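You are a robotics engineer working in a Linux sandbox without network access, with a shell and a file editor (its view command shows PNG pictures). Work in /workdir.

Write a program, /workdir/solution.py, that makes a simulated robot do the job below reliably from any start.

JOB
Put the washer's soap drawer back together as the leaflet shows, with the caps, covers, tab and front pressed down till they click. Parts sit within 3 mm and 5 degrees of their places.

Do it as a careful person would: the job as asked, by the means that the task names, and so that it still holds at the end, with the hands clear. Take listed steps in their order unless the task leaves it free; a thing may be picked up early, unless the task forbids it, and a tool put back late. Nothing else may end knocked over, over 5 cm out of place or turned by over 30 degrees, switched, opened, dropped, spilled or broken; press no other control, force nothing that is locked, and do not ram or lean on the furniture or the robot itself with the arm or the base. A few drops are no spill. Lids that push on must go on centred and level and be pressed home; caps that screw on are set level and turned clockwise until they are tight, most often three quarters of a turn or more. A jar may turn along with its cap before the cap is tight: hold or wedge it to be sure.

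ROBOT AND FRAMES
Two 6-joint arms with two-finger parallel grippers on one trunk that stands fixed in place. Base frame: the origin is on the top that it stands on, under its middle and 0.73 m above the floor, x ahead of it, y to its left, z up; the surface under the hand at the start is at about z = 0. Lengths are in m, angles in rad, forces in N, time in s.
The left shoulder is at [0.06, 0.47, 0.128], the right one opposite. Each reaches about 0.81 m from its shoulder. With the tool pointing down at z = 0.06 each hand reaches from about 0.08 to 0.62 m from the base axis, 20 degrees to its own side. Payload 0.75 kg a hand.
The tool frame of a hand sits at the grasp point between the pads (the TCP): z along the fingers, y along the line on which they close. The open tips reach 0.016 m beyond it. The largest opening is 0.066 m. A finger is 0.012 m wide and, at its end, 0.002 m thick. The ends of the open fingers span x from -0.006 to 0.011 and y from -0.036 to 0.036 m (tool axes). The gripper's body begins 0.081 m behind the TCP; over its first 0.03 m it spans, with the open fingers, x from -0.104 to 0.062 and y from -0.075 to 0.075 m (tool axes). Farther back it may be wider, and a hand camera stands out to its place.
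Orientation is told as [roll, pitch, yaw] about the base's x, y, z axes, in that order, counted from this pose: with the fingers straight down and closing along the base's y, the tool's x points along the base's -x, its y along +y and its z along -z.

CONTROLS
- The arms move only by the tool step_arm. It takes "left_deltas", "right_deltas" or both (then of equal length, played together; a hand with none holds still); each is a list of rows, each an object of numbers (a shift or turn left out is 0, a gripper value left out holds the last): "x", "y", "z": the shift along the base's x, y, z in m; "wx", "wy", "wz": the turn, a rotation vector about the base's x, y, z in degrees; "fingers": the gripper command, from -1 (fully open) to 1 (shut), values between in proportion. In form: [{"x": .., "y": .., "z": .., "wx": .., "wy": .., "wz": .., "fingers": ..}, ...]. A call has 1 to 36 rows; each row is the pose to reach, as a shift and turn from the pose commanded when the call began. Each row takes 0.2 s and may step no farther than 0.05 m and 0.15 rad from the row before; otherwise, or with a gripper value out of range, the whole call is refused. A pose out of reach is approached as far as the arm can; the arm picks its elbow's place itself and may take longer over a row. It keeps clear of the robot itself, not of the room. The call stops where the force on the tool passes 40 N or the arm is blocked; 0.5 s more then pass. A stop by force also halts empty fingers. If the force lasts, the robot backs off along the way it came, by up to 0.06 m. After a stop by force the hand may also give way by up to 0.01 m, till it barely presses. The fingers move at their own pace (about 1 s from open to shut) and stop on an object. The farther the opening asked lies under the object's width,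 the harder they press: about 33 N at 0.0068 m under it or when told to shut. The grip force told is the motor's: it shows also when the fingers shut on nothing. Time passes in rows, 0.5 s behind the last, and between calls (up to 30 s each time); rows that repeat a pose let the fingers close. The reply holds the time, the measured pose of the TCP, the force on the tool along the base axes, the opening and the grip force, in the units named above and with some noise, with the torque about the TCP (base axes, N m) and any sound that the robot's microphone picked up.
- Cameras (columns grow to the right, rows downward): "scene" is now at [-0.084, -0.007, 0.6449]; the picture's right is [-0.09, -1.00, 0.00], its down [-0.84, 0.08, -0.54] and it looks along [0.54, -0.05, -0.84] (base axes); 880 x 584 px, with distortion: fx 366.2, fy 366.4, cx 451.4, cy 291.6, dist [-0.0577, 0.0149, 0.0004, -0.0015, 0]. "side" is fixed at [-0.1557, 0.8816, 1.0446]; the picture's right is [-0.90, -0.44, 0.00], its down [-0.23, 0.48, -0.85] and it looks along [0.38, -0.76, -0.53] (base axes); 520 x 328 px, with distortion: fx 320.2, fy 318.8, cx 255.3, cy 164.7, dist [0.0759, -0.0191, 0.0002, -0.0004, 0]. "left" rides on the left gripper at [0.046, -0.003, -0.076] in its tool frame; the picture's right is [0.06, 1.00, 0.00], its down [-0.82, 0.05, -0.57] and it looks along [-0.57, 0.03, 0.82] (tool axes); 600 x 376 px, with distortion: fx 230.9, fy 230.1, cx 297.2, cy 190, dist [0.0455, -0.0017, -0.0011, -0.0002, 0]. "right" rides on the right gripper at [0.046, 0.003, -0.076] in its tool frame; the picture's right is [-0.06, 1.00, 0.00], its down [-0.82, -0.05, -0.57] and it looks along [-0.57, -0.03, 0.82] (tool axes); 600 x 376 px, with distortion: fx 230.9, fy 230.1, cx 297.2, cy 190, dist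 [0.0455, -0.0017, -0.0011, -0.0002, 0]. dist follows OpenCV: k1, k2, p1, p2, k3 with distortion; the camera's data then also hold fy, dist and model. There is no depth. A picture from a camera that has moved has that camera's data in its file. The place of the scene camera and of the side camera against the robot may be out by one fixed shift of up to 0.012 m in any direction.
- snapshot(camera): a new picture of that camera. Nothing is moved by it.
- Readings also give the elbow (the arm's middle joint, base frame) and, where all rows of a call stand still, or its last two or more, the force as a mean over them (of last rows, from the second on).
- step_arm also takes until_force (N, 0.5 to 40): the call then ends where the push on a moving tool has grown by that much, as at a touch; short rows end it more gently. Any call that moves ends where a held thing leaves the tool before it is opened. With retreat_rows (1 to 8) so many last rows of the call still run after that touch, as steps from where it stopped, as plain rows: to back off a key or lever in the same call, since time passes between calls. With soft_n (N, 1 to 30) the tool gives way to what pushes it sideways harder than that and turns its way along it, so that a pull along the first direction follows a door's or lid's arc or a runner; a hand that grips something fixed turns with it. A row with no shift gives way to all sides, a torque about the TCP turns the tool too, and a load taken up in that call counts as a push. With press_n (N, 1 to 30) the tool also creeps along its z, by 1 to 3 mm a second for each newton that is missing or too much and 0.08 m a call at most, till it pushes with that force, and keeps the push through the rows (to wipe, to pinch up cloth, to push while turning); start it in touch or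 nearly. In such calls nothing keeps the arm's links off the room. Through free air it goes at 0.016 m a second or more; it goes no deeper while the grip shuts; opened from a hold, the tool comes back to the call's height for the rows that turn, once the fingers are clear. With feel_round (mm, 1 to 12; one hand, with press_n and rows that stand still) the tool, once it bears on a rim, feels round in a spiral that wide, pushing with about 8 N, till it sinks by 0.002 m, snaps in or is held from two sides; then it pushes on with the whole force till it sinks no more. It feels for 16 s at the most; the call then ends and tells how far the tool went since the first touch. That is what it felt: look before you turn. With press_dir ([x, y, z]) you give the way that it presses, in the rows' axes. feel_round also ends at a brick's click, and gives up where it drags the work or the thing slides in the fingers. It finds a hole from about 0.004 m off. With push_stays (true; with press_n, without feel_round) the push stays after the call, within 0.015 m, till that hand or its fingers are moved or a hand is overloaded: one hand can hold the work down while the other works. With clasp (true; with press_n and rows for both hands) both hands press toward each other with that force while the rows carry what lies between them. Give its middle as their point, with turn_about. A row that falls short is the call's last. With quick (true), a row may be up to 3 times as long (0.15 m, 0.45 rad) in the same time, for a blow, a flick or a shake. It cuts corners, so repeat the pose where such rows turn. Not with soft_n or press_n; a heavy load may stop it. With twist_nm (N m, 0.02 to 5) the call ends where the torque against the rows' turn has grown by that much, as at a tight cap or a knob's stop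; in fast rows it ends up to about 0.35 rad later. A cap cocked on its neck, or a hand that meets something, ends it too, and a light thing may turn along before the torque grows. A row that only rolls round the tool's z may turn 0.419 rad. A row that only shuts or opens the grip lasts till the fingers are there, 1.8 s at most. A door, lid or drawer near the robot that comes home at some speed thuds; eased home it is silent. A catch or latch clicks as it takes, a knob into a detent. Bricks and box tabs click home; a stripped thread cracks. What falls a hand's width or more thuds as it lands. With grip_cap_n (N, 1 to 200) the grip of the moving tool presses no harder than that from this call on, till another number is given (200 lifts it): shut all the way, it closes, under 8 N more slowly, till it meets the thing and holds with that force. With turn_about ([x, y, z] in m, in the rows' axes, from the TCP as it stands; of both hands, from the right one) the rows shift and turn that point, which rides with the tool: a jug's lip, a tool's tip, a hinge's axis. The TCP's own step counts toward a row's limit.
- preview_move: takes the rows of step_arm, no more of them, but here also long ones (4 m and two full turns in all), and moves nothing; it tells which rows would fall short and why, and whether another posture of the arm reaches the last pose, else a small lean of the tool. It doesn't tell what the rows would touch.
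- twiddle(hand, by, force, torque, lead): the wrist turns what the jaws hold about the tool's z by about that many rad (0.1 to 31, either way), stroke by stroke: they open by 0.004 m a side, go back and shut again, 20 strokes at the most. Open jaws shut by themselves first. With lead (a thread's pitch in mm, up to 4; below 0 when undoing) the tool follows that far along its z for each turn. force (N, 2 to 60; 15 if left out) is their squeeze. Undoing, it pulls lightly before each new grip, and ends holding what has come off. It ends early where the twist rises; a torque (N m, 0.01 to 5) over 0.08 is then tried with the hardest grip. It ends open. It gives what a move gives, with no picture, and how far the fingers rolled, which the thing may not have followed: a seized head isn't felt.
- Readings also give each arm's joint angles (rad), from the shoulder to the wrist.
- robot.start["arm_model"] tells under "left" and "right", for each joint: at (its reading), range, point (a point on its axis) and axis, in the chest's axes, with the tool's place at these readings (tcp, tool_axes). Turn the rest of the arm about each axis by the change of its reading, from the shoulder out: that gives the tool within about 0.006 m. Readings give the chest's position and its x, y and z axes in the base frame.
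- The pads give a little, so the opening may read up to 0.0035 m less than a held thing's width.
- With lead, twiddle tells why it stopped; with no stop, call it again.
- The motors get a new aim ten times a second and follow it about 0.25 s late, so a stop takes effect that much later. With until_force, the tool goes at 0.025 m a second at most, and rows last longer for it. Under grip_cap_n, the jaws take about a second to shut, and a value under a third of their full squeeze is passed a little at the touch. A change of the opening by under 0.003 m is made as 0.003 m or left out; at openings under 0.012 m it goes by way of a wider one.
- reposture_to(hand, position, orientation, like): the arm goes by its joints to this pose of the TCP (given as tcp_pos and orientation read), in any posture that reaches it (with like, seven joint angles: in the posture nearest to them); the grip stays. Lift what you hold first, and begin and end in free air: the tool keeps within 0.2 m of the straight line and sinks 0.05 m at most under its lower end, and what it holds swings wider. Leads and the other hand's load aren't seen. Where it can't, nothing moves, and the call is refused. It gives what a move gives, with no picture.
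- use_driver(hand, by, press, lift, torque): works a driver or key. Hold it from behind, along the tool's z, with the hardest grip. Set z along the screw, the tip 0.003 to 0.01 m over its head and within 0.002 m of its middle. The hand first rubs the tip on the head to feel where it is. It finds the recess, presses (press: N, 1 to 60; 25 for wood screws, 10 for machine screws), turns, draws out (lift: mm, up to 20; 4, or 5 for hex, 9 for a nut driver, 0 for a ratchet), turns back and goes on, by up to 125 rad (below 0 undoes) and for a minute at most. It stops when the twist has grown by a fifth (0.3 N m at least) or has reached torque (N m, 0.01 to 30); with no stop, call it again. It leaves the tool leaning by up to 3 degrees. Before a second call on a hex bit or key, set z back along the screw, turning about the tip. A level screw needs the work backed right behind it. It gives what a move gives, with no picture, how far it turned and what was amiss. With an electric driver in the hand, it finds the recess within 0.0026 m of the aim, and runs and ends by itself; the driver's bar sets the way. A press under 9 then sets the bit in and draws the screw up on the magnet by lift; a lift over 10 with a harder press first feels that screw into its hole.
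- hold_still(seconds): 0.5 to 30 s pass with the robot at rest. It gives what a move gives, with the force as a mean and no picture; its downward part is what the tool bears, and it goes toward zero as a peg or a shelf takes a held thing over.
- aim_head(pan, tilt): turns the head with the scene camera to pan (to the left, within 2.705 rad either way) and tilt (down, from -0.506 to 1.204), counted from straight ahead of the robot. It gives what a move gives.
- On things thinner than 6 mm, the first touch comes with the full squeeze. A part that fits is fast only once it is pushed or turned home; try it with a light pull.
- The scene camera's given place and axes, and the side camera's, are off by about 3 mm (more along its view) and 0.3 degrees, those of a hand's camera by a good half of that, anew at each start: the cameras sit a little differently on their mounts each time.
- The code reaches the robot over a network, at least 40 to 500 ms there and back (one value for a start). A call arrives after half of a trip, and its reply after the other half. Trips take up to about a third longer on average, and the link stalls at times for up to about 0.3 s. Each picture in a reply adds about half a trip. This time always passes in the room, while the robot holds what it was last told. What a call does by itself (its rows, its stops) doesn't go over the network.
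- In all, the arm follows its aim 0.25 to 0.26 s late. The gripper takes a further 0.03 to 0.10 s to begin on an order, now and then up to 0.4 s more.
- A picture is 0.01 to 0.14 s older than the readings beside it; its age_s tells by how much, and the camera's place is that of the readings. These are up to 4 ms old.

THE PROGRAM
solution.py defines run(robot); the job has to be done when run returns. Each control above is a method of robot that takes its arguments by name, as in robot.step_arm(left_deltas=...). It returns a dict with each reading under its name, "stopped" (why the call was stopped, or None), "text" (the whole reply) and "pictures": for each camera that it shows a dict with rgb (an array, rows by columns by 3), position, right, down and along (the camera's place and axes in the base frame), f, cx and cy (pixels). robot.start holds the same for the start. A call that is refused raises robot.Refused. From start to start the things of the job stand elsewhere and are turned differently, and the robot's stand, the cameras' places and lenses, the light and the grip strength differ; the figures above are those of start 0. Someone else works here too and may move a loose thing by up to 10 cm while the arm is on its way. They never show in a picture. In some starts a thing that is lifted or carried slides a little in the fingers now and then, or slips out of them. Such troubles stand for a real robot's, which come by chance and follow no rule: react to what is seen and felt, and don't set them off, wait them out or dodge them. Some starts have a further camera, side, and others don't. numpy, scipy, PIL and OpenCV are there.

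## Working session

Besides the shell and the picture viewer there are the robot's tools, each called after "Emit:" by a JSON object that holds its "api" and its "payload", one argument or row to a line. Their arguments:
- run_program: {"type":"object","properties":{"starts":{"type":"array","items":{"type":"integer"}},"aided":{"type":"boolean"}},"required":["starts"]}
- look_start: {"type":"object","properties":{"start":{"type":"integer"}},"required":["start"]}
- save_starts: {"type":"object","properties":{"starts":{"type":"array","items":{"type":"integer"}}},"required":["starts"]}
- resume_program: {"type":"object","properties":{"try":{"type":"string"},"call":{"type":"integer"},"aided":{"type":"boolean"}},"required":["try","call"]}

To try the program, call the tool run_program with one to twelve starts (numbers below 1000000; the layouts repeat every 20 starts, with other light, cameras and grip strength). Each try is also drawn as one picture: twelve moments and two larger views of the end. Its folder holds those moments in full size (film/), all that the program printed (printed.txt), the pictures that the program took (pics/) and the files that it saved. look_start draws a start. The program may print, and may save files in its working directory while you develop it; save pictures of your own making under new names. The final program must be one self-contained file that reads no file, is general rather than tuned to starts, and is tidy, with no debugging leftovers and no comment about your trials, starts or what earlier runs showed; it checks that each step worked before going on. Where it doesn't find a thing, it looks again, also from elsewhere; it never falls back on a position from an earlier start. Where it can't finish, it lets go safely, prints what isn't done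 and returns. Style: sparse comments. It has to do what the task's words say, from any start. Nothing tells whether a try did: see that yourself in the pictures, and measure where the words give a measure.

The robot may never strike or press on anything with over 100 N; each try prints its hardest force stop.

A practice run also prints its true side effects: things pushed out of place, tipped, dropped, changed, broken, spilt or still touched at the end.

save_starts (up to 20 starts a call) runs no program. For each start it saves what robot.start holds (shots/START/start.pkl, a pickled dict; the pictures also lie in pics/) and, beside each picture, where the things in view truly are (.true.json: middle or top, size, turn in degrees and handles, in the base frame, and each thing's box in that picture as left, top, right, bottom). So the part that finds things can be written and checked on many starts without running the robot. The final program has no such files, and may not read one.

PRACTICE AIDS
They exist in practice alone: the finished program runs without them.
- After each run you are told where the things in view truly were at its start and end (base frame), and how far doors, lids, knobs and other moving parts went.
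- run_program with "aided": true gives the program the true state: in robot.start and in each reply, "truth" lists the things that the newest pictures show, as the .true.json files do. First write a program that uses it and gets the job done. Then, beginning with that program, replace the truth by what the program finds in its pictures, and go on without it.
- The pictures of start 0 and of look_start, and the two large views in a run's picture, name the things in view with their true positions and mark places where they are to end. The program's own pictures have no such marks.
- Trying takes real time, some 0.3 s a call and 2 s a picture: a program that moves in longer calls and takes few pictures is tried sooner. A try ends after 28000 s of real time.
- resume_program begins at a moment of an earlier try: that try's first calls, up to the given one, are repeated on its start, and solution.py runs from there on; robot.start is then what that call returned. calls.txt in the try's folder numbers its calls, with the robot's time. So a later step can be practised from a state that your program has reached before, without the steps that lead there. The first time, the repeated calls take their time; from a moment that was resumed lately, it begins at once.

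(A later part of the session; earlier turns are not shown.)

```bash
cd /workdir; cat dev/src/7_plans.py
```

```text
# ---------------------------------------------------------------- plans

SPARE = [(0.17, -0.015), (0.17, -0.09), (0.17, 0.06), (0.15, -0.16), (0.15, 0.13), (0.13, -0.23), (0.13, 0.2)]


def ways_to_hold(thing):
    """The thing's poses in the tool's frame, with their grips and costs."""
    ways = []
    for grip, side, tilt in itertools.product(thing.grips, (1, -1)[thing.round:], range(-176, 180, 8)):
        y = side * grip.axis
        z = turn(tilt * DEG * y) @ unit(y * y[2] - Z)
        R = np.c_[np.cross(y, z), y, z]
        for shallow in (0, 0.003)[:1 + grip.square]:
            tool = backed(pose(grip.point - R @ PAD, R), shallow)
            if thing.shape.distance(apply(tool, np.vstack(hand_solids(grip.width + 0.005)))).min() > 0.001:
                ways.append((inv(tool), grip, grip.cost + shallow / 0.002))
    return ways


class Move:
    """An arm takes a thing at pose start, holds it at pose hold in its tool frame, and brings it to goal."""

    def __init__(self, arm, hold, grip, start, goal, seats):
        self.arm, self.hold, self.grip, self.start, self.goal, self.seats = arm, hold, grip, start, goal, seats
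        self.steady = True


class Planner:
    def __init__(self, world):
        self.world, self.holds, self.misses = world, {}, []

    @staticmethod
    def strain(arm, T):
        """How awkward tool poses are."""
        (yaw, ahead), stretch = arm.heading(T), arm.stretch(T)
        cost = (lean(T) / (20 * DEG)) ** 2 + 0.4 * ((yaw - ahead) / (90 * DEG)) ** 2 + 0.4 * (stretch > 0.57)
        return np.where((lean(T) < 62 * DEG) & (0.22 < stretch) & (stretch < REACH) & (abs(yaw - ahead) < 2.8), cost, np.inf)

    def fits(self, arm, T, width, floor, rise, thing, margin=0.0015):
        """Whether the arm has room with its tool at T and on its way there, and can rise from there."""
        hand = np.vstack(hand_solids(width))
        if apply(T, hand)[:, 2].min() < floor + margin or arm.stretch(shifted(T, rise * Z)) > REACH:
            return False
        if any(self.world.clearance(apply(backed(T, back), hand), thing) < margin for back in (0, 0.015, 0.03)):
            return False
        return self.world.clearance(arm.links(T), thing) > LINK and arm.can_reach(T) and arm.can_reach(shifted(T, rise * Z))

    def spare_places(self, thing, R):
        """Free places for a thing turned by R on the table before the tub."""
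        for spot in SPARE[::-1] if thing.in_the_way else SPARE:
            T = pose((*spot, 0) - R @ thing.shape.centre, R)
            T = shifted(T, -thing.lowest(T) * Z)
            P = apply(T, thing.shape.points[::3])
            if self.world.clearance(P, thing) > 0.02 and norm(P[:, :2]).min() > 0.085:
                yield T

    def plan(self, thing):
        """The next move on a thing's way to its seat; first it may have to be stood up, or just got out of a fix."""
        if thing.top_known and not thing.in_the_way:
            move = self.first_move(thing, thing.stands, True)
            if not move and thing.button is None:
                move = self.first_move(thing, thing.stands, True, short=0.02)
        else:
            move = self.first_move(thing, thing.stands, False, thing.stands[0][2, 2])
        return move or self.plan_rescue(thing)

    def plan_rescue(self, thing):
        """A move that brings a thing to the open table, tipped as it is."""
        move = self.first_move(thing, [thing.place()[:3, :3]], False)
        if not move:
            raise Blocked(f"no hand can bring the {thing.name} from where it is to its place")
        move.steady = False
        return move

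    def first_move(self, thing, stands, seats, upright=-1, short=0.0):
        """The first of the easiest moves, by way of rests on the table, to the seat or to a rest that is so upright.

        A part may be let go so far short of its seat, to slide the rest of the way.
        """
        arms, held = self.world.arms, thing.holder
        if thing not in self.holds:
            self.holds[thing] = ways_to_hold(thing)
        holds = ([(thing.T, held.grip, 0)] if held else []) + self.holds[thing]
        turns = [turn(yaw * DEG * Z) @ R for R in stands for yaw in range(0, 45 if thing.round and R[2, 2] > 0.9 else 360, 45)]
        rests = [T for R in turns for T in itertools.islice(self.spare_places(thing, R), 2)]
        stances = np.array([thing.spun(T) for T in [thing.place()] + rests + [thing.goal() @ pose(short * Z)]])
        tools = stances[:, None] @ np.array([inv(hold[0]) for hold in holds])[:, None]
        cost = np.stack([self.strain(arm, tools) for arm in arms], 1)  # by stance, arm, hold and spin
        checked, last = np.zeros(cost.shape, bool), len(stances) - 1
        cost[last] = 2 * cost[last] if seats else np.inf
        for miss in self.misses:
            cost += 2.5 * (abs(tools - miss) * (1, 1, 1, 15) < 0.3).all((-2, -1))[:, None]
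        if held:
            cost[0], checked[0] = np.inf, True
            cost[0, arms.index(held), 0, 0] = 0
        ends = np.r_[False, (stances[1:-1, 0, 2, 2] > upright - 0.01) & (not seats), seats]

        def holds_up(n, a, h, s):
            if not checked[n, a, h, s]:
                T, checked[n, a, h, s] = stances[n, s], True
                rise = max(thing.travel + 0.012 - short, 0.08 - T[2, 3]) if n == last else 0.04
                margin = 0.0015 if holds[h][1].square and not (held and h == 0) else -0.001
                if not self.fits(arms[a], tools[n, h, s], holds[h][1].opening, thing.lowest(T), rise, thing, margin):
                    cost[n, a, h, s] = np.inf
            return np.isfinite(cost[n, a, h, s])

        while path := cheapest_path(cost, np.array([hold[2] for hold in holds]) + 1.5, ends):
            if all([holds_up(*grasp) for grasp in path]):
                (_, a, h, s), (n, _, _, t) = path[:2]
                return Move(arms[a], *holds[h][:2], stances[0, s], stances[n, t], n == last)

    def viewpoints(self, arm, point, distances, cost):
        """Tool poses from which the hand's camera looks at a point, best first; cost rates yaw, tilt and distance."""
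        options = itertools.product(np.arange(-180, 180, 15) * DEG, np.arange(0, 50, 12) * DEG, distances)
        for yaw, tilt, distance in sorted(options, key=lambda option: cost(*option)):
            T = pointing((0, 0, 0), yaw, tilt)
            T = shifted(T, point - apply(T, arm.mount[:3, 3] + distance * turn(-19 * DEG * Y) @ Z))
            if arm.stretch(T) < 0.575 and apply(T, HAND)[:, 2].min() > 0.06 and self.room(arm, T, HAND) > 0.025:
                if arm.can_reach(T):
                    yield T

    def over(self, arm, point, distance, yaw=0.0, tilt=0.0):
        return next(self.viewpoints(arm, point, distance + np.array([0, 0.03, 0.06, 0.1]),
                                    lambda y, t, d: 1 - np.cos(y - yaw) + 3 * (t - tilt) ** 2 + 6 * d), None)

    def beside(self, arm, point, worker_poses, failures):
        """The way to a view across that of the working hand; another one after each failure."""
        across = self.world.other(arm).heading(worker_poses[0])[0] + (0, 0.6, -0.6)[failures % 3]
        views = self.viewpoints(arm, point, (0.15, 0.175, 0.2, 0.23, 0.27),
                                lambda y, t, d: 2 * np.cos(y - across) ** 2 + 4 * (t - 0.6) ** 2 + 12 * d)
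        views = (T for T in views if all(self.world.arm_gap(arm, T, other) > 0.022 for other in worker_poses))
        return next(filter(None, (self.route(arm, T, OPEN) for T in itertools.islice(views, 25))), None)

    def fingertip(self, thing):
        """The arm and tool pose that put shut fingers on a part's button from above."""
        options = []
        for arm, yaw, tilt in itertools.product(self.world.arms, range(-180, 180, 15), (0, 8, 16, 24)):
            T = pointing((0, 0, 0), yaw * DEG, tilt * DEG)
            T = shifted(T, apply(thing.place(), thing.button) - apply(T, TIP))
            options.append((self.strain(arm, T) + tilt / 8, len(options), arm, T))
        for _, _, arm, T in sorted(options):
            if self.fits(arm, shifted(T, 0.003 * Z), 0, 0, 0.025, thing):
                return arm, T
        raise Trouble("no hand has room to press")

    def room(self, arm, T, load):
        """How far the arm and the points load of its tool keep from all things and the mast, and above the mats."""
        P = apply(T, load)
        return min(self.world.clearance(P), P[:, 2].min() - 0.018, norm(P[:, :2]).min() - MAST + 0.02,
                   self.world.clearance(arm.links(T)) - LINK + 0.015)

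    def route(self, arm, B, width):
        """Poses that lead to B, rising as far as is needed to clear all things; None if there is no such way."""
        A, load = arm.tool(), np.vstack(hand_solids(width))
        if arm.held:
            load = np.vstack([load, apply(arm.held.T, arm.held.shape.points[::5])])
        gap = min(0.015, self.world.arm_gap(arm, A) - 0.005)
        low, high = sorted((A[2, 3], B[2, 3]))
        least = 0.125 if not arm.held and norm(A[:2, 3] - B[:2, 3]) > 0.06 else 0
        for top in np.r_[max(low, least), np.arange(max(high, least), 0.36, 0.015)]:
            up, over = arm.above(A, top), arm.above(B, top)
            rise, across, sink = (arm.line(P, Q, step) if abs(P - Q).max() > 1e-6 else []
                                  for P, Q, step in ((A, up, 0.04), (up, over, 0.04), (over, B, 0.025)))
            if not arm.can_follow(rise + across, 0.07):
                across = arm.swing(up, over)
            across = [shifted(T, 1.3 * max(MAST + 0.005 - norm(apply(T, load)[:, :2]).min(), 0) * X) for T in across]
            if all(self.room(arm, T, load) > 0.012 for P, Q in zip([up] + across, across + [over])
                   for T in arm.between(P, Q, (0, 0.33, 0.67))):
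                poses = rise + across + sink or [B]
                smooth = arm.can_follow(poses, 0.02) or not arm.at_ease(arm.q, 0.04)
                return poses if smooth and all(self.world.arm_gap(arm, T) > gap for T in poses) else None


def cheapest_path(cost, hold_cost, ends):
    """The grasps (stance, arm, hold, spin), taking and leaving in turn, that lead from stance 0 to one of the ends."""
    least, to_go = cost.min(3), np.where(ends, 0, np.inf)
    for _ in range(5):
        arriving = least + to_go[:, None, None]
        arriving[0] = np.inf
        leaving = 0.5 * least + hold_cost + arriving.min(0)
        to_go = np.where(ends, 0, leaving.min((1, 2)))
    path, here = [], 0
    while np.isfinite(to_go[0]) and not ends[here]:
        a, h = np.unravel_index(leaving[here].argmin(), leaving[here].shape)
        there = arriving[:, a, h].argmin()
        path += [(n, a, h, cost[n, a, h].argmin()) for n in (here, there)]
        here = there
    return path
```

```bash
cd /workdir; cat dev/src/8_job.py
```

```text
# ---------------------------------------------------------------- the job

class Job:
    def __init__(self, robot):
        self.robot, self.world = robot, World(robot)
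        self.planner, self.arms, self.tub = Planner(self.world), self.world.arms, self.world.tub
        self.mishaps, self.gaze = (Trouble, robot.Refused, np.linalg.LinAlgError), None

    def travel(self, arm, T, width=None):
        """Takes a hand to T, and first the other one away if it is in the way or near there."""
        other, span = self.world.other(arm), max(width or 0, arm.width)
        poses = self.planner.route(arm, T, span)
        if (not poses or self.world.arm_gap(arm, T) < 0.07) and not other.held and T is not arm.rest:
            self.park(other)
            poses = self.planner.route(arm, T, span)
        if not poses:
            raise Trouble(f"the {arm.name} hand finds no way")
        arm.follow(poses, width)

    def park(self, *arms):
        away = [arm for arm in arms if norm(arm.tool()[:3, 3] - arm.rest[:3, 3]) > 0.03]
        for arm in sorted(away, key=lambda a: not self.planner.route(a, a.rest, a.width)):
            self.travel(arm, arm.rest)

    def gazes(self):
        for gaze in ((-0.1, 0.95), (0.35, 1.05), (-0.55, 1.05)):
            if gaze != self.gaze:
                self.gaze = gaze
                self.robot.aim_head(pan=gaze[0], tilt=gaze[1])
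            yield self.world.snap(self.world.head)

    def overview(self):
        """Looks from the head where the tub and the loose things are now."""
        world, head = self.world, self.world.head
        self.park(*self.arms)
        known = self.tub.T is not None
        seen = any(known and world.track(head, self.tub) or world.find(head, self.tub) for _ in self.gazes())
        if not seen and not any(known and world.track(head, self.tub, lenient=True) for _ in self.gazes()):
            raise Trouble("the tub is not in sight")
        loose = sorted((t for t in world.things[1:] if not t.holder), key=lambda t: (t is not world.leaflet, not t.shape.hue))
        lost = [t for t in loose if t.T is None or not world.track(head, t)]
        for thing in lost:
            world.forget(thing)
        for thing in lost:
            world.find(head, thing)
        world.note_backdrop()

    def survey(self):
        """Finds all things, then learns each arm's errors from views of the tub."""
        for arm in self.arms:
            arm.move(arm.rest, OPEN)
        self.overview()
        for arm in self.arms:
            for yaw, tilt in ((50, 12), (0, 12), (85, 36)):
                T = self.planner.over(arm, apply(self.tub.T, (-0.03, 0, 0.05)), 0.2, -arm.side * yaw * DEG, tilt * DEG)
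                if T is not None:
                    self.travel(arm, T)
                    if not self.world.look(arm, [self.tub]):
                        self.overview()
            self.park(arm)
        for thing in self.world.parts:
            if not thing.shape.hue and thing.T is not None and thing.T[2, 2] < 0.99:
                self.inspect(thing, thing.middle())

    def inspect(self, thing, spot, yaw=0, farther=0.0):
        """Searches for a thing with a hand's camera above a spot."""
        world, distance = self.world, 0.135 + 0.4 * max(thing.shape.size) + farther
        for arm in sorted(self.arms, key=lambda a: norm(spot - a.shoulder)):
            T = self.planner.over(arm, spot, distance, arm.side * yaw * DEG)
            if T is not None:
                self.travel(arm, T, OPEN)
                world.look(arm, [self.tub])
                world.forget(thing)
                thing.last_seen = spot
                return world.find(arm, thing, distance)
        return False

    def locate(self, thing):
        """Finds how a thing lies: where the head sees it, else with the hands all over the table."""
        world = self.world
        for _ in range(2):
            self.overview()
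            if any(self.inspect(thing, thing.middle(), yaw) for yaw in (0, -80)):
                return
        thing.backdrop = None
        self.park(*self.arms)
        if any(world.find(world.head, thing) and self.inspect(thing, thing.middle()) for _ in self.gazes()):
            return
        for x, y in itertools.product((0.42, 0.2), (-0.1, -0.35, 0.15)):
            if self.inspect(thing, np.array([x, y, 0]), 0, 0.08) and self.inspect(thing, thing.middle()):
                return
        raise Blocked(f"the {thing.name} is not in sight")

    def approach(self, thing):
        """Plans a move and brings its hand before the thing, until the hand's camera bears the plan out."""
        world = self.world
        for _ in range(4):
            move = self.planner.plan(thing)
            arm, grasp, settled = move.arm, move.start @ inv(move.hold), thing.top_known
            world.rename(thing, move.start)
            self.planner.misses.append(grasp)
            cramped = any(world.clearance(apply(backed(grasp, back), HAND)) < 0.004 for back in (0.024, 0.04, 0.055))
            if cramped:
                arm.set_fingers(move.grip.opening)
            before = backed(grasp, 0.055)
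            self.travel(arm, arm.between(before, before, [1])[0], None if cramped else OPEN)
            if not world.look(arm, [thing]):
                break
            self.planner.misses.pop()
            if not settled:
                world.check_top(arm.view, thing)
            if thing.is_near(thing.place(), move.start, 12, 10) and settled == thing.top_known:
                world.rename(thing, thing.spun_like(thing.place(), move.start))
                return move
        raise Trouble(f"the {thing.name} is not where it was seen")

    def pick(self, thing, move):
        world, arm = self.world, move.arm
        before = backed(thing.place() @ inv(move.hold), 0.024)
        self.planner.misses.append(thing.place() @ inv(move.hold))
        arm.move(before, move.grip.opening, 0.02)
        arm.settle(before, 0.0015)
        if not world.look(arm, [thing]):
            raise Trouble(f"the {thing.name} is gone")
        grasp = thing.place() @ inv(move.hold)
        if norm(backed(grasp, 0.024)[:3, 3] - arm.tool()[:3, 3]) > 0.003:
            arm.settle(backed(grasp, 0.024), 0.0015)
        arm.close_in(grasp)
        thing.backdrop = world.head.backdrop
        if move.grip.square:
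            arm.set_fingers(0)
            if not -0.0045 < arm.width - move.grip.width < 0.003:
                raise Trouble(f"the hand missed the {thing.name}")
            world.clasp(thing, move)
            arm.slipped = False
            arm.slide(0.04 * Z)
        else:
            self.scoop(thing, move)
        self.planner.misses.pop()

    def scoop(self, thing, move):
        """Slides the lower fingertip along the table under a thing's edge, grips it and lifts it."""
        arm = move.arm
        arm.clicked = False
        arm.lower(0.008, 3)
        arm.ease()
        arm.slide(0.011 * unit(arm.tool()[:3, 2] * (1, 1, 0)), 0.003)
        arm.set_fingers(0)
        arm.slipped = False
        arm.slide(0.09 * Z, 0.006)
        if arm.width < 0.012:
            raise Trouble(f"the hand missed the {thing.name}")
        self.world.wedge(thing, move)

    def check_hold(self, thing):
        """Looks how a thing sits in the fingers, as it may have slid; false if it shows that it sits otherwise."""
        arm = thing.holder
        if arm.has_lost_hold():
            raise Trouble(f"the {thing.name} has slipped out")
        view = self.world.snap(arm)
        if len(trace(view, thing.shape, thing.place())[0]) < 22:
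            return True
        for _ in range(3):
            if self.world.track(arm, thing):
                return True
            self.world.loosen(thing, 1.5 * sliding(thing))
        return False

    def let_go(self, thing):
        arm = thing.holder
        self.world.rebase(thing, None)
        self.world.loosen(thing, doubt(thing, thing.T, 1, 2))
        arm.ease()
        arm.set_fingers(min(arm.width + 0.012, OPEN))
        arm.draw_back(-0.045 * arm.tool()[:3, 2])

    def set_down(self, thing, move):
        world, arm, goal = self.world, thing.holder, move.goal
        self.travel(arm, shifted(goal @ inv(thing.T), 0.03 * Z))
        self.check_hold(thing)
        arm.move(shifted(goal @ inv(thing.T), 0.01 * Z), step=0.015)
        arm.clicked = False
        arm.lower(thing.lowest(thing.place()) + 0.01, 4)
        self.let_go(thing)
        T = pose(thing.T[:3, 3], righting(thing.T[:3, :3] @ goal[2, :3], Z) @ thing.T[:3, :3])
        world.reset(thing, shifted(T, -thing.lowest(T) * Z), (2, 2, 0.3), (0.3, 0.3, 3))
        thing.in_the_way = False
        if not move.steady:
            world.forget(thing)

    def line_up(self, thing, move):
        """Looks at a held part and the tub with both hands' cameras."""
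        world, arm = self.world, move.arm
        world.loosen(self.tub, doubt(self.tub, self.tub.T, (0.2, 0.2, 0), (0, 0, 0.1)))
        things = list(dict.fromkeys([self.tub, thing.host, thing]))
        seen = [t for eye in (world.other(arm), arm) for t in world.look(eye, things)]
        if self.tub not in seen:
            self.back_off()
            self.overview()
            raise Trouble("the tub had been moved")
        if thing not in seen or not thing.is_near(thing.T, move.hold, 4, 7):
            thing.unseen += thing not in seen
            raise Trouble(f"the {thing.name} has slid in the fingers")

    def insert(self, thing, move):
        """Lines a held part up over its seat, lowers it and presses it home."""
        world, arm, watcher = self.world, move.arm, self.world.other(move.arm)
        end = inv(thing.goal()) @ move.goal
        spin, short = thing.spun_like(np.eye(4), end), 0.025 * (end[2, 3] > 0.01)

        def tool_at(height):
            return thing.goal() @ pose(height * Z) @ spin @ inv(thing.T)

        def height():
            return (inv(thing.goal()) @ thing.place())[2, 3]

        near, foot, down = thing.travel + 0.007, thing.T[:3, 3], unit(0.1 * self.tub.T[:3, 0] - Z)
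        self.travel(arm, tool_at(max(near + 0.005, 0.07 - thing.goal()[2, 3])))
        way = self.planner.beside(watcher, apply(thing.goal(), (near + 0.01) * Z), (arm.tool(), tool_at(0)), thing.unseen)
        if way:
            watcher.follow(way, OPEN)
        self.line_up(thing, move)
        for _ in range(3):
            aim = tool_at(near)
            arm.settle(aim, 0.0012, foot, down)
            self.line_up(thing, move)
            if norm(apply(aim, foot) - apply(tool_at(near), foot)) < 0.0015:
                break
        # Bearing down drives the hand outward, so it aims at the near side of a funnel.
        aside = 0.55 * thing.funnel * unit((arm.shoulder - thing.middle()) * (1, 1, 0))
        aside += min(thing.tries // 2, 2) * 0.0005 * turn(2.4 * thing.tries * Z) @ X
        thing.tries += 1
        arm.settle(shifted(tool_at(thing.travel + 0.003), aside), 0.0005, foot, down)
        arm.clicked, stiff = False, thing.button is not None and not thing.round
        arm.lower(height() - (short or -0.005), 7)
        if stiff and height() < 0.5 * thing.travel:
            arm.lower(height() - 0.002, 12)
        if height() > max(0.004, 0.25 * thing.travel, short + 0.003) and not arm.clicked:
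            raise Trouble(f"the {thing.name} did not go in")
        if stiff:
            arm.press(33)
        self.let_go(thing)
        world.reset(thing, thing.seat @ spin, (0.7, 0.7, 0.4), (0.3, 0.3, 0.8), thing.host)
        if thing.button is None:
            seen = [t for eye in (watcher, arm) for t in world.look(eye, [self.tub, thing])]
            self.confirm(thing, thing in seen and thing.is_seated(thing.place()))
        else:
            self.confirm(thing, arm.clicked or self.press(thing))

    def press(self, thing):
        """Presses a part down with shut fingers, and tells whether it clicked."""
        arm, T = self.planner.fingertip(thing)
        self.travel(arm, shifted(T, 0.02 * Z), 0)
        arm.settle(shifted(T, 0.005 * Z), 0.001, TIP, -Z)
        arm.clicked = False
        arm.lower(0.012, 7)
        arm.press(35)
        arm.draw_back(0.04 * Z)
        return arm.clicked

    def confirm(self, thing, home):
        if not home:
            raise Trouble(f"the {thing.name} does not sit right")
        self.world.accept(thing)

    def back_off(self):
        """Frees the hands after a mishap."""
        for arm in self.arms:
            if arm.held and not arm.has_lost_hold():
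                arm.draw_back(max(0.085 - arm.held.lowest(arm.held.place()), 0.005) * Z)
                arm.set_fingers(0)
            if arm.held and arm.has_lost_hold():
                self.world.forget(arm.held)
            T = arm.tool()
            if not arm.held and self.planner.room(arm, T, np.vstack(hand_solids(arm.width))) < 0.012:
                if arm.width > 0.003:
                    arm.set_fingers(min(arm.width + 0.006, OPEN))
                arm.draw_back(-0.05 * T[:3, 2])

    def carry(self, thing):
        """Takes a held thing one move nearer to its place."""
        move = self.planner.plan(thing) if self.check_hold(thing) else self.planner.plan_rescue(thing)
        self.planner.misses.append(move.goal @ inv(move.hold))
        if move.seats:
            self.insert(thing, move)
        else:
            self.set_down(thing, move)
        if move.steady:
            self.planner.misses.pop()

    def make_room(self, thing):
        """Stands the nearest loose part aside."""
        loose = [t for t in self.world.parts if t is not thing and t.T is not None and not t.holder]
        gaps = [t.shape.distance(apply(inv(t.T), [thing.middle()]))[0] - max(thing.shape.size) / 2 for t in loose]
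        if not thing.in_the_way and min(gaps, default=1) < 0.06:
            other = loose[np.argmin(gaps)]
            other.in_the_way = True
            self.work_on(other, lambda: not other.in_the_way)

    def work_on(self, thing, done):
        """Moves a part until done() says so, finding it anew after each mishap."""
        self.planner.misses, pressed, patience = [], False, 18
        failure = Trouble(f"the {thing.name} could not be brought to its place")
        while patience > 0:
            patience -= 1
            try:
                if thing.holder not in self.arms:
                    if not thing.inspected:
                        self.locate(thing)
                    if thing.is_seated(thing.place()) and not pressed:
                        pressed = True
                        return self.confirm(thing, thing.button is None or self.press(thing))
                    self.pick(thing, self.approach(thing))
                self.carry(thing)
                if done():
                    return
            except self.mishaps as mishap:
                failure = mishap
                self.back_off()
                if thing.holder not in self.arms:
                    self.world.forget(thing)
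                if isinstance(mishap, Blocked) and thing.holder:
                    self.lay_down(thing.holder)
                elif isinstance(mishap, Blocked):
                    patience -= 2
                    self.make_room(thing)
        raise failure

    def lay_down(self, arm):
        """Lowers what a hand holds onto whatever lies under it."""
        arm.clicked = False
        arm.lower(arm.held.lowest(arm.held.place()) + 0.01, 4)
        thing = arm.held
        self.let_go(thing)
        self.world.forget(thing)

    def finish(self):
        """Lets go of everything and takes the hands clear."""
        for attempt in range(4):
            try:
                for arm in self.arms:
                    if arm.held and attempt < 2:
                        self.set_down(arm.held, self.planner.plan_rescue(arm.held))
                    elif arm.held:
                        self.lay_down(arm)
                return self.park(*self.arms)
            except self.mishaps:
                self.back_off()

    def run(self):
        try:
            self.survey()
            for thing in self.world.parts:
                self.work_on(thing, lambda: thing.home)
        except self.mishaps as mishap:
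            print(f"Stopped: {mishap}.")
        self.finish()
        undone = [thing.name for thing in self.world.parts if not thing.home]
        print(f"Not fitted: {', '.join(undone)}." if undone else "The soap drawer is together.")


def run(robot):
    Job(robot).run()
```

Emit:
{"api": "run_program", "payload": {
  "starts": [2000,2004,2008,2013,2014,2015,2016,2017,2018,2019],
  "aided": true
}}

```text
start 2000: the program ran to its end; ended at 1315 s after 637 calls; force stops 0; side effects: none; picture: runs/029_start2000/film.png
truly, at the start (base frame, m): soap drawer tub middle [0.375, -0.065, 0.029], turned -90.0 degrees; flow gate middle [0.393, -0.38, 0.044], turned -90.0 degrees; flow gate middle [0.346, -0.38, 0.044], turned -90.0 degrees; liquid soap cup middle [0.325, -0.265, 0.045], turned -90.0 degrees; long siphon cap middle [0.287, 0.251, 0.029], turned -88.0 degrees; bleach cover middle [0.429, 0.263, 0.021], turned -80.0 degrees; long siphon cap middle [0.289, 0.191, 0.029], turned -88.0 degrees; softener cover middle [0.403, 0.147, 0.021], turned -88.0 degrees; short siphon cap middle [0.291, 0.131, 0.026], turned -88.0 degrees; release tab middle [0.288, -0.38, 0.024], turned -90.0 degrees; drawer front panel middle [0.539, -0.375, 0.013], turned -91.0 degrees; small drying mat middle [0.367, 0.194, 0.004], turned -88.0 degrees; soap drawer leaflet middle [0.616, -0.023, 0.133], turned -93.0 degrees; ribbed drying mat middle [0.37, -0.325, 0.012], turned -90.0 degrees
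truly, at the end (base frame, m): soap drawer tub middle [0.372, -0.072, 0.029], turned -90.0 degrees; flow gate middle [0.43, -0.012, 0.04], turned -91.0 degrees; flow gate middle [0.453, -0.132, 0.04], turned -90.0 degrees; liquid soap cup middle [0.32, -0.012, 0.041], turned -90.0 degrees; long siphon cap middle [0.372, -0.132, 0.027], turned -158.0 degrees; bleach cover middle [0.32, -0.071, 0.064], turned -90.0 degrees; long siphon cap middle [0.343, -0.071, 0.027], turned -156.0 degrees; softener cover middle [0.334, -0.132, 0.064], turned -91.0 degrees; short siphon cap middle [0.308, -0.011, 0.028], turned -83.0 degrees; release tab middle [0.44, -0.072, 0.055], turned -90.0 degrees; drawer front panel middle [0.252, -0.071, 0.043], turned -90.0 degrees; ribbed drying mat middle [0.357, -0.328, 0.012], turned -92.0 degrees; small drying mat middle [0.367, 0.194, 0.004], turned -88.0 degrees

start 2004: the program ran to its end; ended at 1177 s after 619 calls; force stops 0; side effects: none; picture: runs/029_start2004/film.png
truly, at the start (base frame, m): soap drawer tub middle [0.375, -0.065, 0.029], turned -90.0 degrees; flow gate middle [0.393, -0.38, 0.044], turned -90.0 degrees; flow gate middle [0.346, -0.38, 0.044], turned -90.0 degrees; liquid soap cup middle [0.325, -0.265, 0.045], turned -90.0 degrees; long siphon cap middle [0.301, 0.234, 0.018], turned -16.0 degrees; bleach cover middle [0.405, 0.233, 0.021], turned -90.0 degrees; long siphon cap middle [0.292, 0.185, 0.029], turned -90.0 degrees; softener cover middle [0.405, 0.137, 0.021], turned -90.0 degrees; short siphon cap middle [0.292, 0.125, 0.026], turned -90.0 degrees; release tab middle [0.288, -0.38, 0.024], turned -90.0 degrees; drawer front panel middle [0.454, -0.325,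 0.049], turned -90.0 degrees; small drying mat middle [0.37, 0.185, 0.004], turned -90.0 degrees; ribbed drying mat middle [0.37, -0.325, 0.012], turned -90.0 degrees; soap drawer leaflet middle [0.627, -0.089, 0.133], turned -87.0 degrees
truly, at the end (base frame, m): soap drawer tub middle [0.381, -0.067, 0.029], turned -90.0 degrees; flow gate middle [0.461, -0.129, 0.04], turned -90.0 degrees; flow gate middle [0.439, -0.007, 0.04], turned -90.0 degrees; liquid soap cup middle [0.329, -0.007, 0.041], turned -90.0 degrees; long siphon cap middle [0.381, -0.128, 0.027], turned -158.0 degrees; bleach cover middle [0.329, -0.067, 0.064], turned -90.0 degrees; long siphon cap middle [0.352, -0.067, 0.027], turned -158.0 degrees; softener cover middle [0.343, -0.127, 0.064], turned -90.0 degrees; short siphon cap middle [0.317, -0.007, 0.028], turned -92.0 degrees; release tab middle [0.449, -0.068, 0.055], turned -91.0 degrees; drawer front panel middle [0.261, -0.067, 0.043], turned -90.0 degrees; ribbed drying mat middle [0.351, -0.329, 0.012], turned -92.0 degrees; small drying mat middle [0.371, 0.184, 0.004], turned -90.0 degrees

start 2008: the program ran to its end; ended at 1573 s after 473 calls; force stops 0; side effects: none; picture: runs/029_start2008/film.png
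truly, at the start (base frame, m): soap drawer tub middle [0.375, -0.065, 0.029], turned -90.0 degrees; flow gate middle [0.393, -0.38, 0.044], turned -90.0 degrees; flow gate middle [0.346, -0.38, 0.044], turned -90.0 degrees; liquid soap cup middle [0.325, -0.265, 0.045], turned -90.0 degrees; long siphon cap middle [0.292, 0.245, 0.029], turned -90.0 degrees; bleach cover middle [0.405, 0.233, 0.021], turned -90.0 degrees; long siphon cap middle [0.292, 0.185, 0.029], turned -90.0 degrees; softener cover middle [0.405, 0.137, 0.021], turned -90.0 degrees; short siphon cap middle [0.292, 0.125, 0.026], turned -90.0 degrees; release tab middle [0.288, -0.38, 0.024], turned -90.0 degrees; drawer front panel middle [0.519, -0.277, 0.036], turned 105.0 degrees; small drying mat middle [0.37, 0.185, 0.004], turned -90.0 degrees; ribbed drying mat middle [0.37, -0.325, 0.012], turned -90.0 degrees; soap drawer leaflet middle [0.636, -0.065, 0.133], turned -90.0 degrees
truly, at the end (base frame, m): soap drawer tub middle [0.379, -0.065, 0.029], turned -90.0 degrees; flow gate middle [0.438, -0.005, 0.04], turned -90.0 degrees; flow gate middle [0.46, -0.126, 0.04], turned -90.0 degrees; liquid soap cup middle [0.304, -0.198, 0.028], turned -88.0 degrees; long siphon cap middle [0.38, -0.125, 0.027], turned -157.0 degrees; bleach cover middle [0.327, -0.065, 0.064], turned -90.0 degrees; long siphon cap middle [0.35, -0.065, 0.027], turned -159.0 degrees; softener cover middle [0.342, -0.125, 0.064], turned -90.0 degrees; short siphon cap middle [0.292, 0.125, 0.026], turned -90.0 degrees; release tab middle [0.278, -0.379, 0.024], turned -91.0 degrees; drawer front panel middle [0.515, -0.281, 0.032], turned 102.0 degrees; small drying mat middle [0.37, 0.185, 0.004],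 turned -90.0 degrees; ribbed drying mat middle [0.362, -0.326, 0.012], turned -91.0 degrees; soap drawer leaflet middle [0.636, -0.065, 0.133], turned -90.0 degrees
                           ~~~~~~~~~~^^
  File "solution.py", line 578, in goal
    return self.host.place() @ self.seat
           ~~~~~~~~~~~~~~~~~~^~~~~~~~~~~
ValueError: matmul: Input operand 0 does not have enough dimensions (has 0, gufunc core with signature (n?,k),(k,m?)->(n?,m?) requires 1)

start 2013: the program ran to its end; ended at 1283 s after 633 calls; force stops 0; side effects: none; picture: runs/029_start2013/film.png
truly, at the start (base frame, m): soap drawer tub middle [0.375, -0.065, 0.029], turned -90.0 degrees; flow gate middle [0.393, -0.38, 0.044], turned -90.0 degrees; flow gate middle [0.346, -0.38, 0.044], turned -90.0 degrees; liquid soap cup middle [0.325, -0.265, 0.045], turned -90.0 degrees; long siphon cap middle [0.285, 0.265, 0.018], turned -153.0 degrees; bleach cover middle [0.405, 0.233, 0.021], turned -90.0 degrees; long siphon cap middle [0.292, 0.185, 0.029], turned -90.0 degrees; softener cover middle [0.405, 0.137, 0.021], turned -90.0 degrees; short siphon cap middle [0.292, 0.125, 0.026], turned -90.0 degrees; release tab middle [0.288, -0.38, 0.024], turned -90.0 degrees; drawer front panel middle [0.454, -0.325, 0.049], turned -90.0 degrees; small drying mat middle [0.37, 0.185, 0.004], turned -90.0 degrees; ribbed drying mat middle [0.37, -0.325, 0.012], turned -90.0 degrees; soap drawer leaflet middle [0.62, -0.025, 0.133], turned -93.0 degrees
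truly, at the end (base frame, m): soap drawer tub middle [0.378, -0.069, 0.029], turned -90.0 degrees; flow gate middle [0.46, -0.129, 0.04], turned -90.0 degrees; flow gate middle [0.436, -0.008, 0.04], turned 90.0 degrees; liquid soap cup middle [0.326, -0.009, 0.041], turned -90.0 degrees; long siphon cap middle [0.349, -0.069, 0.027], turned 137.0 degrees; bleach cover middle [0.326, -0.069, 0.064], turned -90.0 degrees; long siphon cap middle [0.379, -0.129, 0.027], turned -158.0 degrees; softener cover middle [0.341, -0.129, 0.064], turned -90.0 degrees; short siphon cap middle [0.314, -0.009, 0.028], turned -94.0 degrees; release tab middle [0.446, -0.069, 0.055], turned -89.0 degrees; drawer front panel middle [0.258, -0.069, 0.043], turned -90.0 degrees; ribbed drying mat middle [0.355, -0.328, 0.012], turned -91.0 degrees; small drying mat middle [0.37, 0.185, 0.004], turned -90.0 degrees

start 2014: the program ran to its end; ended at 1661 s after 710 calls; force stops 0; side effects: none; picture: runs/029_start2014/film.png
truly, at the start (base frame, m): soap drawer tub middle [0.375, -0.065, 0.029], turned -90.0 degrees; flow gate middle [0.393, -0.38, 0.044], turned -90.0 degrees; flow gate middle [0.346, -0.38, 0.044], turned -90.0 degrees; liquid soap cup middle [0.325, -0.265, 0.045], turned -90.0 degrees; long siphon cap middle [0.292, 0.245, 0.029], turned -90.0 degrees; bleach cover middle [0.405, 0.233, 0.021], turned -90.0 degrees; long siphon cap middle [0.292, 0.185, 0.029], turned -90.0 degrees; softener cover middle [0.405, 0.137, 0.021], turned -90.0 degrees; short siphon cap middle [0.292, 0.125, 0.026], turned -90.0 degrees; release tab middle [0.288, -0.38, 0.024], turned -90.0 degrees; drawer front panel middle [0.454, -0.325,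 0.049], turned -90.0 degrees; ribbed drying mat middle [0.37, -0.325, 0.012], turned -90.0 degrees; small drying mat middle [0.37, 0.185, 0.004], turned -90.0 degrees; soap drawer leaflet middle [0.618, -0.132, 0.133], turned -93.0 degrees
truly, at the end (base frame, m): soap drawer tub middle [0.378, -0.072, 0.029], turned -90.0 degrees; flow gate middle [0.46, -0.133, 0.04], turned -90.0 degrees; flow gate middle [0.436, -0.012, 0.04], turned -90.0 degrees; liquid soap cup middle [0.326, -0.013, 0.041], turned -90.0 degrees; long siphon cap middle [0.38, -0.133, 0.027], turned -158.0 degrees; bleach cover middle [0.326, -0.073, 0.064], turned -90.0 degrees; long siphon cap middle [0.349, -0.073, 0.027], turned 4.0 degrees; softener cover middle [0.342, -0.133, 0.064], turned -90.0 degrees; short siphon cap middle [0.314, -0.013, 0.028], turned -84.0 degrees; release tab middle [0.446, -0.072, 0.055], turned -90.0 degrees; drawer front panel middle [0.258, -0.073, 0.043], turned -90.0 degrees; ribbed drying mat middle [0.368, -0.332, 0.012], turned -88.0 degrees; small drying mat middle [0.37, 0.185, 0.004], turned -90.0 degrees

start 2015: the program ran to its end; ended at 1418 s after 721 calls; force stops 0; side effects: none; picture: runs/029_start2015/film.png
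truly, at the start (base frame, m): soap drawer tub middle [0.375, -0.065, 0.029], turned -90.0 degrees; flow gate middle [0.396, -0.365, 0.044], turned -82.0 degrees; flow gate middle [0.35, -0.372, 0.044], turned -82.0 degrees; liquid soap cup middle [0.313, -0.261, 0.045], turned -82.0 degrees; long siphon cap middle [0.292, 0.245, 0.029], turned -90.0 degrees; bleach cover middle [0.405, 0.233, 0.021], turned -90.0 degrees; long siphon cap middle [0.292, 0.185, 0.029], turned -90.0 degrees; softener cover middle [0.405, 0.137, 0.021], turned -90.0 degrees; short siphon cap middle [0.292, 0.125, 0.026], turned -90.0 degrees; release tab middle [0.292, -0.38, 0.024], turned -82.0 degrees; drawer front panel middle [0.449, -0.302, 0.049], turned -82.0 degrees; small drying mat middle [0.37, 0.185, 0.004], turned -90.0 degrees; ribbed drying mat middle [0.365, -0.314, 0.012], turned -82.0 degrees; soap drawer leaflet middle [0.621, -0.068, 0.133], turned -92.0 degrees
truly, at the end (base frame, m): soap drawer tub middle [0.381, -0.071, 0.029], turned -91.0 degrees; flow gate middle [0.462, -0.132, 0.04], turned -91.0 degrees; flow gate middle [0.44, -0.011, 0.04], turned -91.0 degrees; liquid soap cup middle [0.329, -0.011, 0.041], turned -91.0 degrees; long siphon cap middle [0.352, -0.071, 0.027], turned -161.0 degrees; bleach cover middle [0.329, -0.071, 0.064], turned -91.0 degrees; long siphon cap middle [0.381, -0.131, 0.027], turned 66.0 degrees; softener cover middle [0.343, -0.131, 0.064], turned -91.0 degrees; short siphon cap middle [0.317, -0.011, 0.028], turned -139.0 degrees; release tab middle [0.449, -0.072, 0.055], turned -91.0 degrees; drawer front panel middle [0.261, -0.07, 0.043], turned -91.0 degrees; ribbed drying mat middle [0.349, -0.322, 0.012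], turned -83.0 degrees; small drying mat middle [0.37, 0.185, 0.004], turned -90.0 degrees

start 2016: the program ran to its end; ended at 1429 s after 684 calls; force stops 0; side effects: none; picture: runs/029_start2016/film.png
truly, at the start (base frame, m): soap drawer tub middle [0.375, -0.065, 0.029], turned -90.0 degrees; flow gate middle [0.393, -0.38, 0.044], turned -90.0 degrees; flow gate middle [0.346, -0.38, 0.044], turned -90.0 degrees; liquid soap cup middle [0.325, -0.265, 0.045], turned -90.0 degrees; long siphon cap middle [0.292, 0.245, 0.029], turned -90.0 degrees; bleach cover middle [0.405, 0.233, 0.021], turned -90.0 degrees; long siphon cap middle [0.292, 0.185, 0.029], turned -90.0 degrees; softener cover middle [0.405, 0.137, 0.021], turned -90.0 degrees; short siphon cap middle [0.292, 0.125, 0.026], turned -90.0 degrees; release tab middle [0.288, -0.38, 0.024], turned -90.0 degrees; drawer front panel middle [0.454, -0.325, 0.049], turned -90.0 degrees; small drying mat middle [0.37, 0.185, 0.004], turned -90.0 degrees; ribbed drying mat middle [0.37, -0.325, 0.012], turned -90.0 degrees; soap drawer leaflet middle [0.631, -0.095, 0.133], turned -90.0 degrees
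truly, at the end (base frame, m): soap drawer tub middle [0.382, -0.069, 0.029], turned -89.0 degrees; flow gate middle [0.439, -0.007, 0.04], turned 91.0 degrees; flow gate middle [0.464, -0.128, 0.04], turned 91.0 degrees; liquid soap cup middle [0.329, -0.009, 0.041], turned -89.0 degrees; long siphon cap middle [0.353, -0.069, 0.027], turned 173.0 degrees; bleach cover middle [0.33, -0.069, 0.064], turned -89.0 degrees; long siphon cap middle [0.384, -0.129, 0.027], turned -152.0 degrees; softener cover middle [0.346, -0.129, 0.064], turned -89.0 degrees; short siphon cap middle [0.317, -0.009, 0.028], turned -81.0 degrees; release tab middle [0.45, -0.068, 0.055], turned 91.0 degrees; drawer front panel middle [0.262, -0.07, 0.043], turned -89.0 degrees; ribbed drying mat middle [0.351, -0.33, 0.012], turned -91.0 degrees; small drying mat middle [0.37, 0.185, 0.004], turned -90.0 degrees

start 2017: the program ran to its end; ended at 1210 s after 637 calls; force stops 0; side effects: none; picture: runs/029_start2017/film.png
truly, at the start (base frame, m): soap drawer tub middle [0.375, -0.065, 0.029], turned -90.0 degrees; flow gate middle [0.393, -0.38, 0.044], turned -90.0 degrees; flow gate middle [0.346, -0.38, 0.044], turned -90.0 degrees; liquid soap cup middle [0.325, -0.265, 0.045], turned -90.0 degrees; long siphon cap middle [0.292, 0.245, 0.029], turned -90.0 degrees; bleach cover middle [0.405, 0.233, 0.021], turned -90.0 degrees; long siphon cap middle [0.292, 0.185, 0.029], turned -90.0 degrees; softener cover middle [0.405, 0.137, 0.021], turned -90.0 degrees; short siphon cap middle [0.292, 0.125, 0.026], turned -90.0 degrees; release tab middle [0.288, -0.38, 0.024], turned -90.0 degrees; drawer front panel middle [0.454, -0.325, 0.049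], turned -90.0 degrees; small drying mat middle [0.37, 0.185, 0.004], turned -90.0 degrees; ribbed drying mat middle [0.37, -0.325, 0.012], turned -90.0 degrees; soap drawer leaflet middle [0.618, 0.023, 0.133], turned -89.0 degrees
truly, at the end (base frame, m): soap drawer tub middle [0.377, -0.071, 0.029], turned -90.0 degrees; flow gate middle [0.436, -0.011, 0.04], turned -90.0 degrees; flow gate middle [0.458, -0.132, 0.04], turned 90.0 degrees; liquid soap cup middle [0.325, -0.011, 0.041], turned -90.0 degrees; long siphon cap middle [0.378, -0.132, 0.027], turned -135.0 degrees; bleach cover middle [0.325, -0.071, 0.064], turned -90.0 degrees; long siphon cap middle [0.348, -0.071, 0.027], turned 52.0 degrees; softener cover middle [0.34, -0.131, 0.064], turned -90.0 degrees; short siphon cap middle [0.313, -0.011, 0.028], turned -83.0 degrees; release tab middle [0.445, -0.072, 0.055], turned -90.0 degrees; drawer front panel middle [0.257, -0.071, 0.043], turned -90.0 degrees; ribbed drying mat middle [0.345, -0.33, 0.012], turned -92.0 degrees; small drying mat middle [0.37, 0.185, 0.004], turned -90.0 degrees

start 2018: the program ran to its end; ended at 1569 s after 711 calls; force stops 0; side effects: none; picture: runs/029_start2018/film.png
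truly, at the start (base frame, m): soap drawer tub middle [0.375, -0.065, 0.029], turned -90.0 degrees; flow gate middle [0.393, -0.38, 0.044], turned -90.0 degrees; flow gate middle [0.346, -0.38, 0.044], turned -90.0 degrees; liquid soap cup middle [0.325, -0.265, 0.045], turned -90.0 degrees; long siphon cap middle [0.292, 0.245, 0.029], turned -90.0 degrees; bleach cover middle [0.405, 0.233, 0.021], turned -90.0 degrees; long siphon cap middle [0.292, 0.185, 0.029], turned -90.0 degrees; softener cover middle [0.405, 0.137, 0.021], turned -90.0 degrees; short siphon cap middle [0.292, 0.125, 0.026], turned -90.0 degrees; release tab middle [0.288, -0.38, 0.024], turned -90.0 degrees; drawer front panel middle [0.455, -0.325, 0.049], turned -90.0 degrees; small drying mat middle [0.37, 0.185, 0.004], turned -90.0 degrees; ribbed drying mat middle [0.37, -0.325, 0.012], turned -90.0 degrees; soap drawer leaflet middle [0.611, -0.013, 0.133], turned -92.0 degrees
truly, at the end (base frame, m): soap drawer tub middle [0.379, -0.072, 0.029], turned -90.0 degrees; flow gate middle [0.461, -0.132, 0.04], turned -89.0 degrees; flow gate middle [0.437, -0.011, 0.04], turned 90.0 degrees; liquid soap cup middle [0.327, -0.012, 0.041], turned -90.0 degrees; long siphon cap middle [0.381, -0.132, 0.027], turned -153.0 degrees; bleach cover middle [0.327, -0.072, 0.064], turned -90.0 degrees; long siphon cap middle [0.35, -0.072, 0.027], turned -7.0 degrees; softener cover middle [0.343, -0.133, 0.064], turned -90.0 degrees; short siphon cap middle [0.315, -0.012, 0.028], turned -6.0 degrees; release tab middle [0.447, -0.072, 0.055], turned -90.0 degrees; drawer front panel middle [0.259, -0.073, 0.043], turned -90.0 degrees; ribbed drying mat middle [0.35, -0.323, 0.012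], turned -92.0 degrees; small drying mat middle [0.37, 0.185, 0.004], turned -90.0 degrees

start 2019: the program ran to its end; ended at 1507 s after 729 calls; force stops 0; side effects: none; picture: runs/029_start2019/film.png
truly, at the start (base frame, m): soap drawer tub middle [0.375, -0.065, 0.029], turned -90.0 degrees; flow gate middle [0.393, -0.385, 0.044], turned -87.0 degrees; flow gate middle [0.346, -0.388, 0.044], turned -87.0 degrees; liquid soap cup middle [0.319, -0.274, 0.045], turned -87.0 degrees; long siphon cap middle [0.305, 0.238, 0.018], turned 35.0 degrees; bleach cover middle [0.405, 0.233, 0.021], turned -90.0 degrees; long siphon cap middle [0.292, 0.185, 0.029], turned -90.0 degrees; softener cover middle [0.405, 0.137, 0.021], turned -90.0 degrees; short siphon cap middle [0.292, 0.125, 0.026], turned -90.0 degrees; release tab middle [0.288, -0.391, 0.024], turned -87.0 degrees; drawer front panel middle [0.452, -0.327, 0.049], turned -87.0 degrees; small drying mat middle [0.37, 0.185, 0.004], turned -90.0 degrees; ribbed drying mat middle [0.367, -0.331, 0.012], turned -87.0 degrees; soap drawer leaflet middle [0.635, -0.037, 0.133], turned -92.0 degrees
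truly, at the end (base frame, m): soap drawer tub middle [0.378, -0.071, 0.029], turned -90.0 degrees; flow gate middle [0.436, -0.01, 0.04], turned -90.0 degrees; flow gate middle [0.459, -0.132, 0.04], turned -90.0 degrees; liquid soap cup middle [0.326, -0.011, 0.041], turned -90.0 degrees; long siphon cap middle [0.349, -0.071, 0.027], turned 82.0 degrees; bleach cover middle [0.326, -0.07, 0.064], turned -90.0 degrees; long siphon cap middle [0.378, -0.131, 0.027], turned -143.0 degrees; softener cover middle [0.34, -0.131, 0.064], turned -90.0 degrees; short siphon cap middle [0.314, -0.011, 0.028], turned 144.0 degrees; release tab middle [0.446, -0.071, 0.055], turned -90.0 degrees; drawer front panel middle [0.258, -0.07, 0.043], turned -90.0 degrees; ribbed drying mat middle [0.352, -0.335, 0.012], turned -88.0 degrees; small drying mat middle [0.37, 0.185, 0.004], turned -90.0 degrees
```

```bash
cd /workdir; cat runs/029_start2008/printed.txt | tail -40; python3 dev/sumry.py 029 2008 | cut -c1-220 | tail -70
```

```text
                           ~~~~~~~~~~^^
  File "solution.py", line 578, in goal
    return self.host.place() @ self.seat
           ~~~~~~~~~~~~~~~~~~^~~~~~~~~~~
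ValueError: matmul: Input operand 0 does not have enough dimensions (has 0, gufunc core with signature (n?,k),(k,m?)->(n?,m?) requires 1)

== 029_start2008 1573s 26:NOTE top True 1.0 | 34:bleach_cap:Lt | 35:NOTE DROP bleach cap [267.8 150.3  56.8] | 37:! dropped | 43:NOTE top True 1.0 | 51:bleach_cap:Lt | 71:bleach_cap:Rs | 92:PRESS bleach cap | 104:snap | 
```

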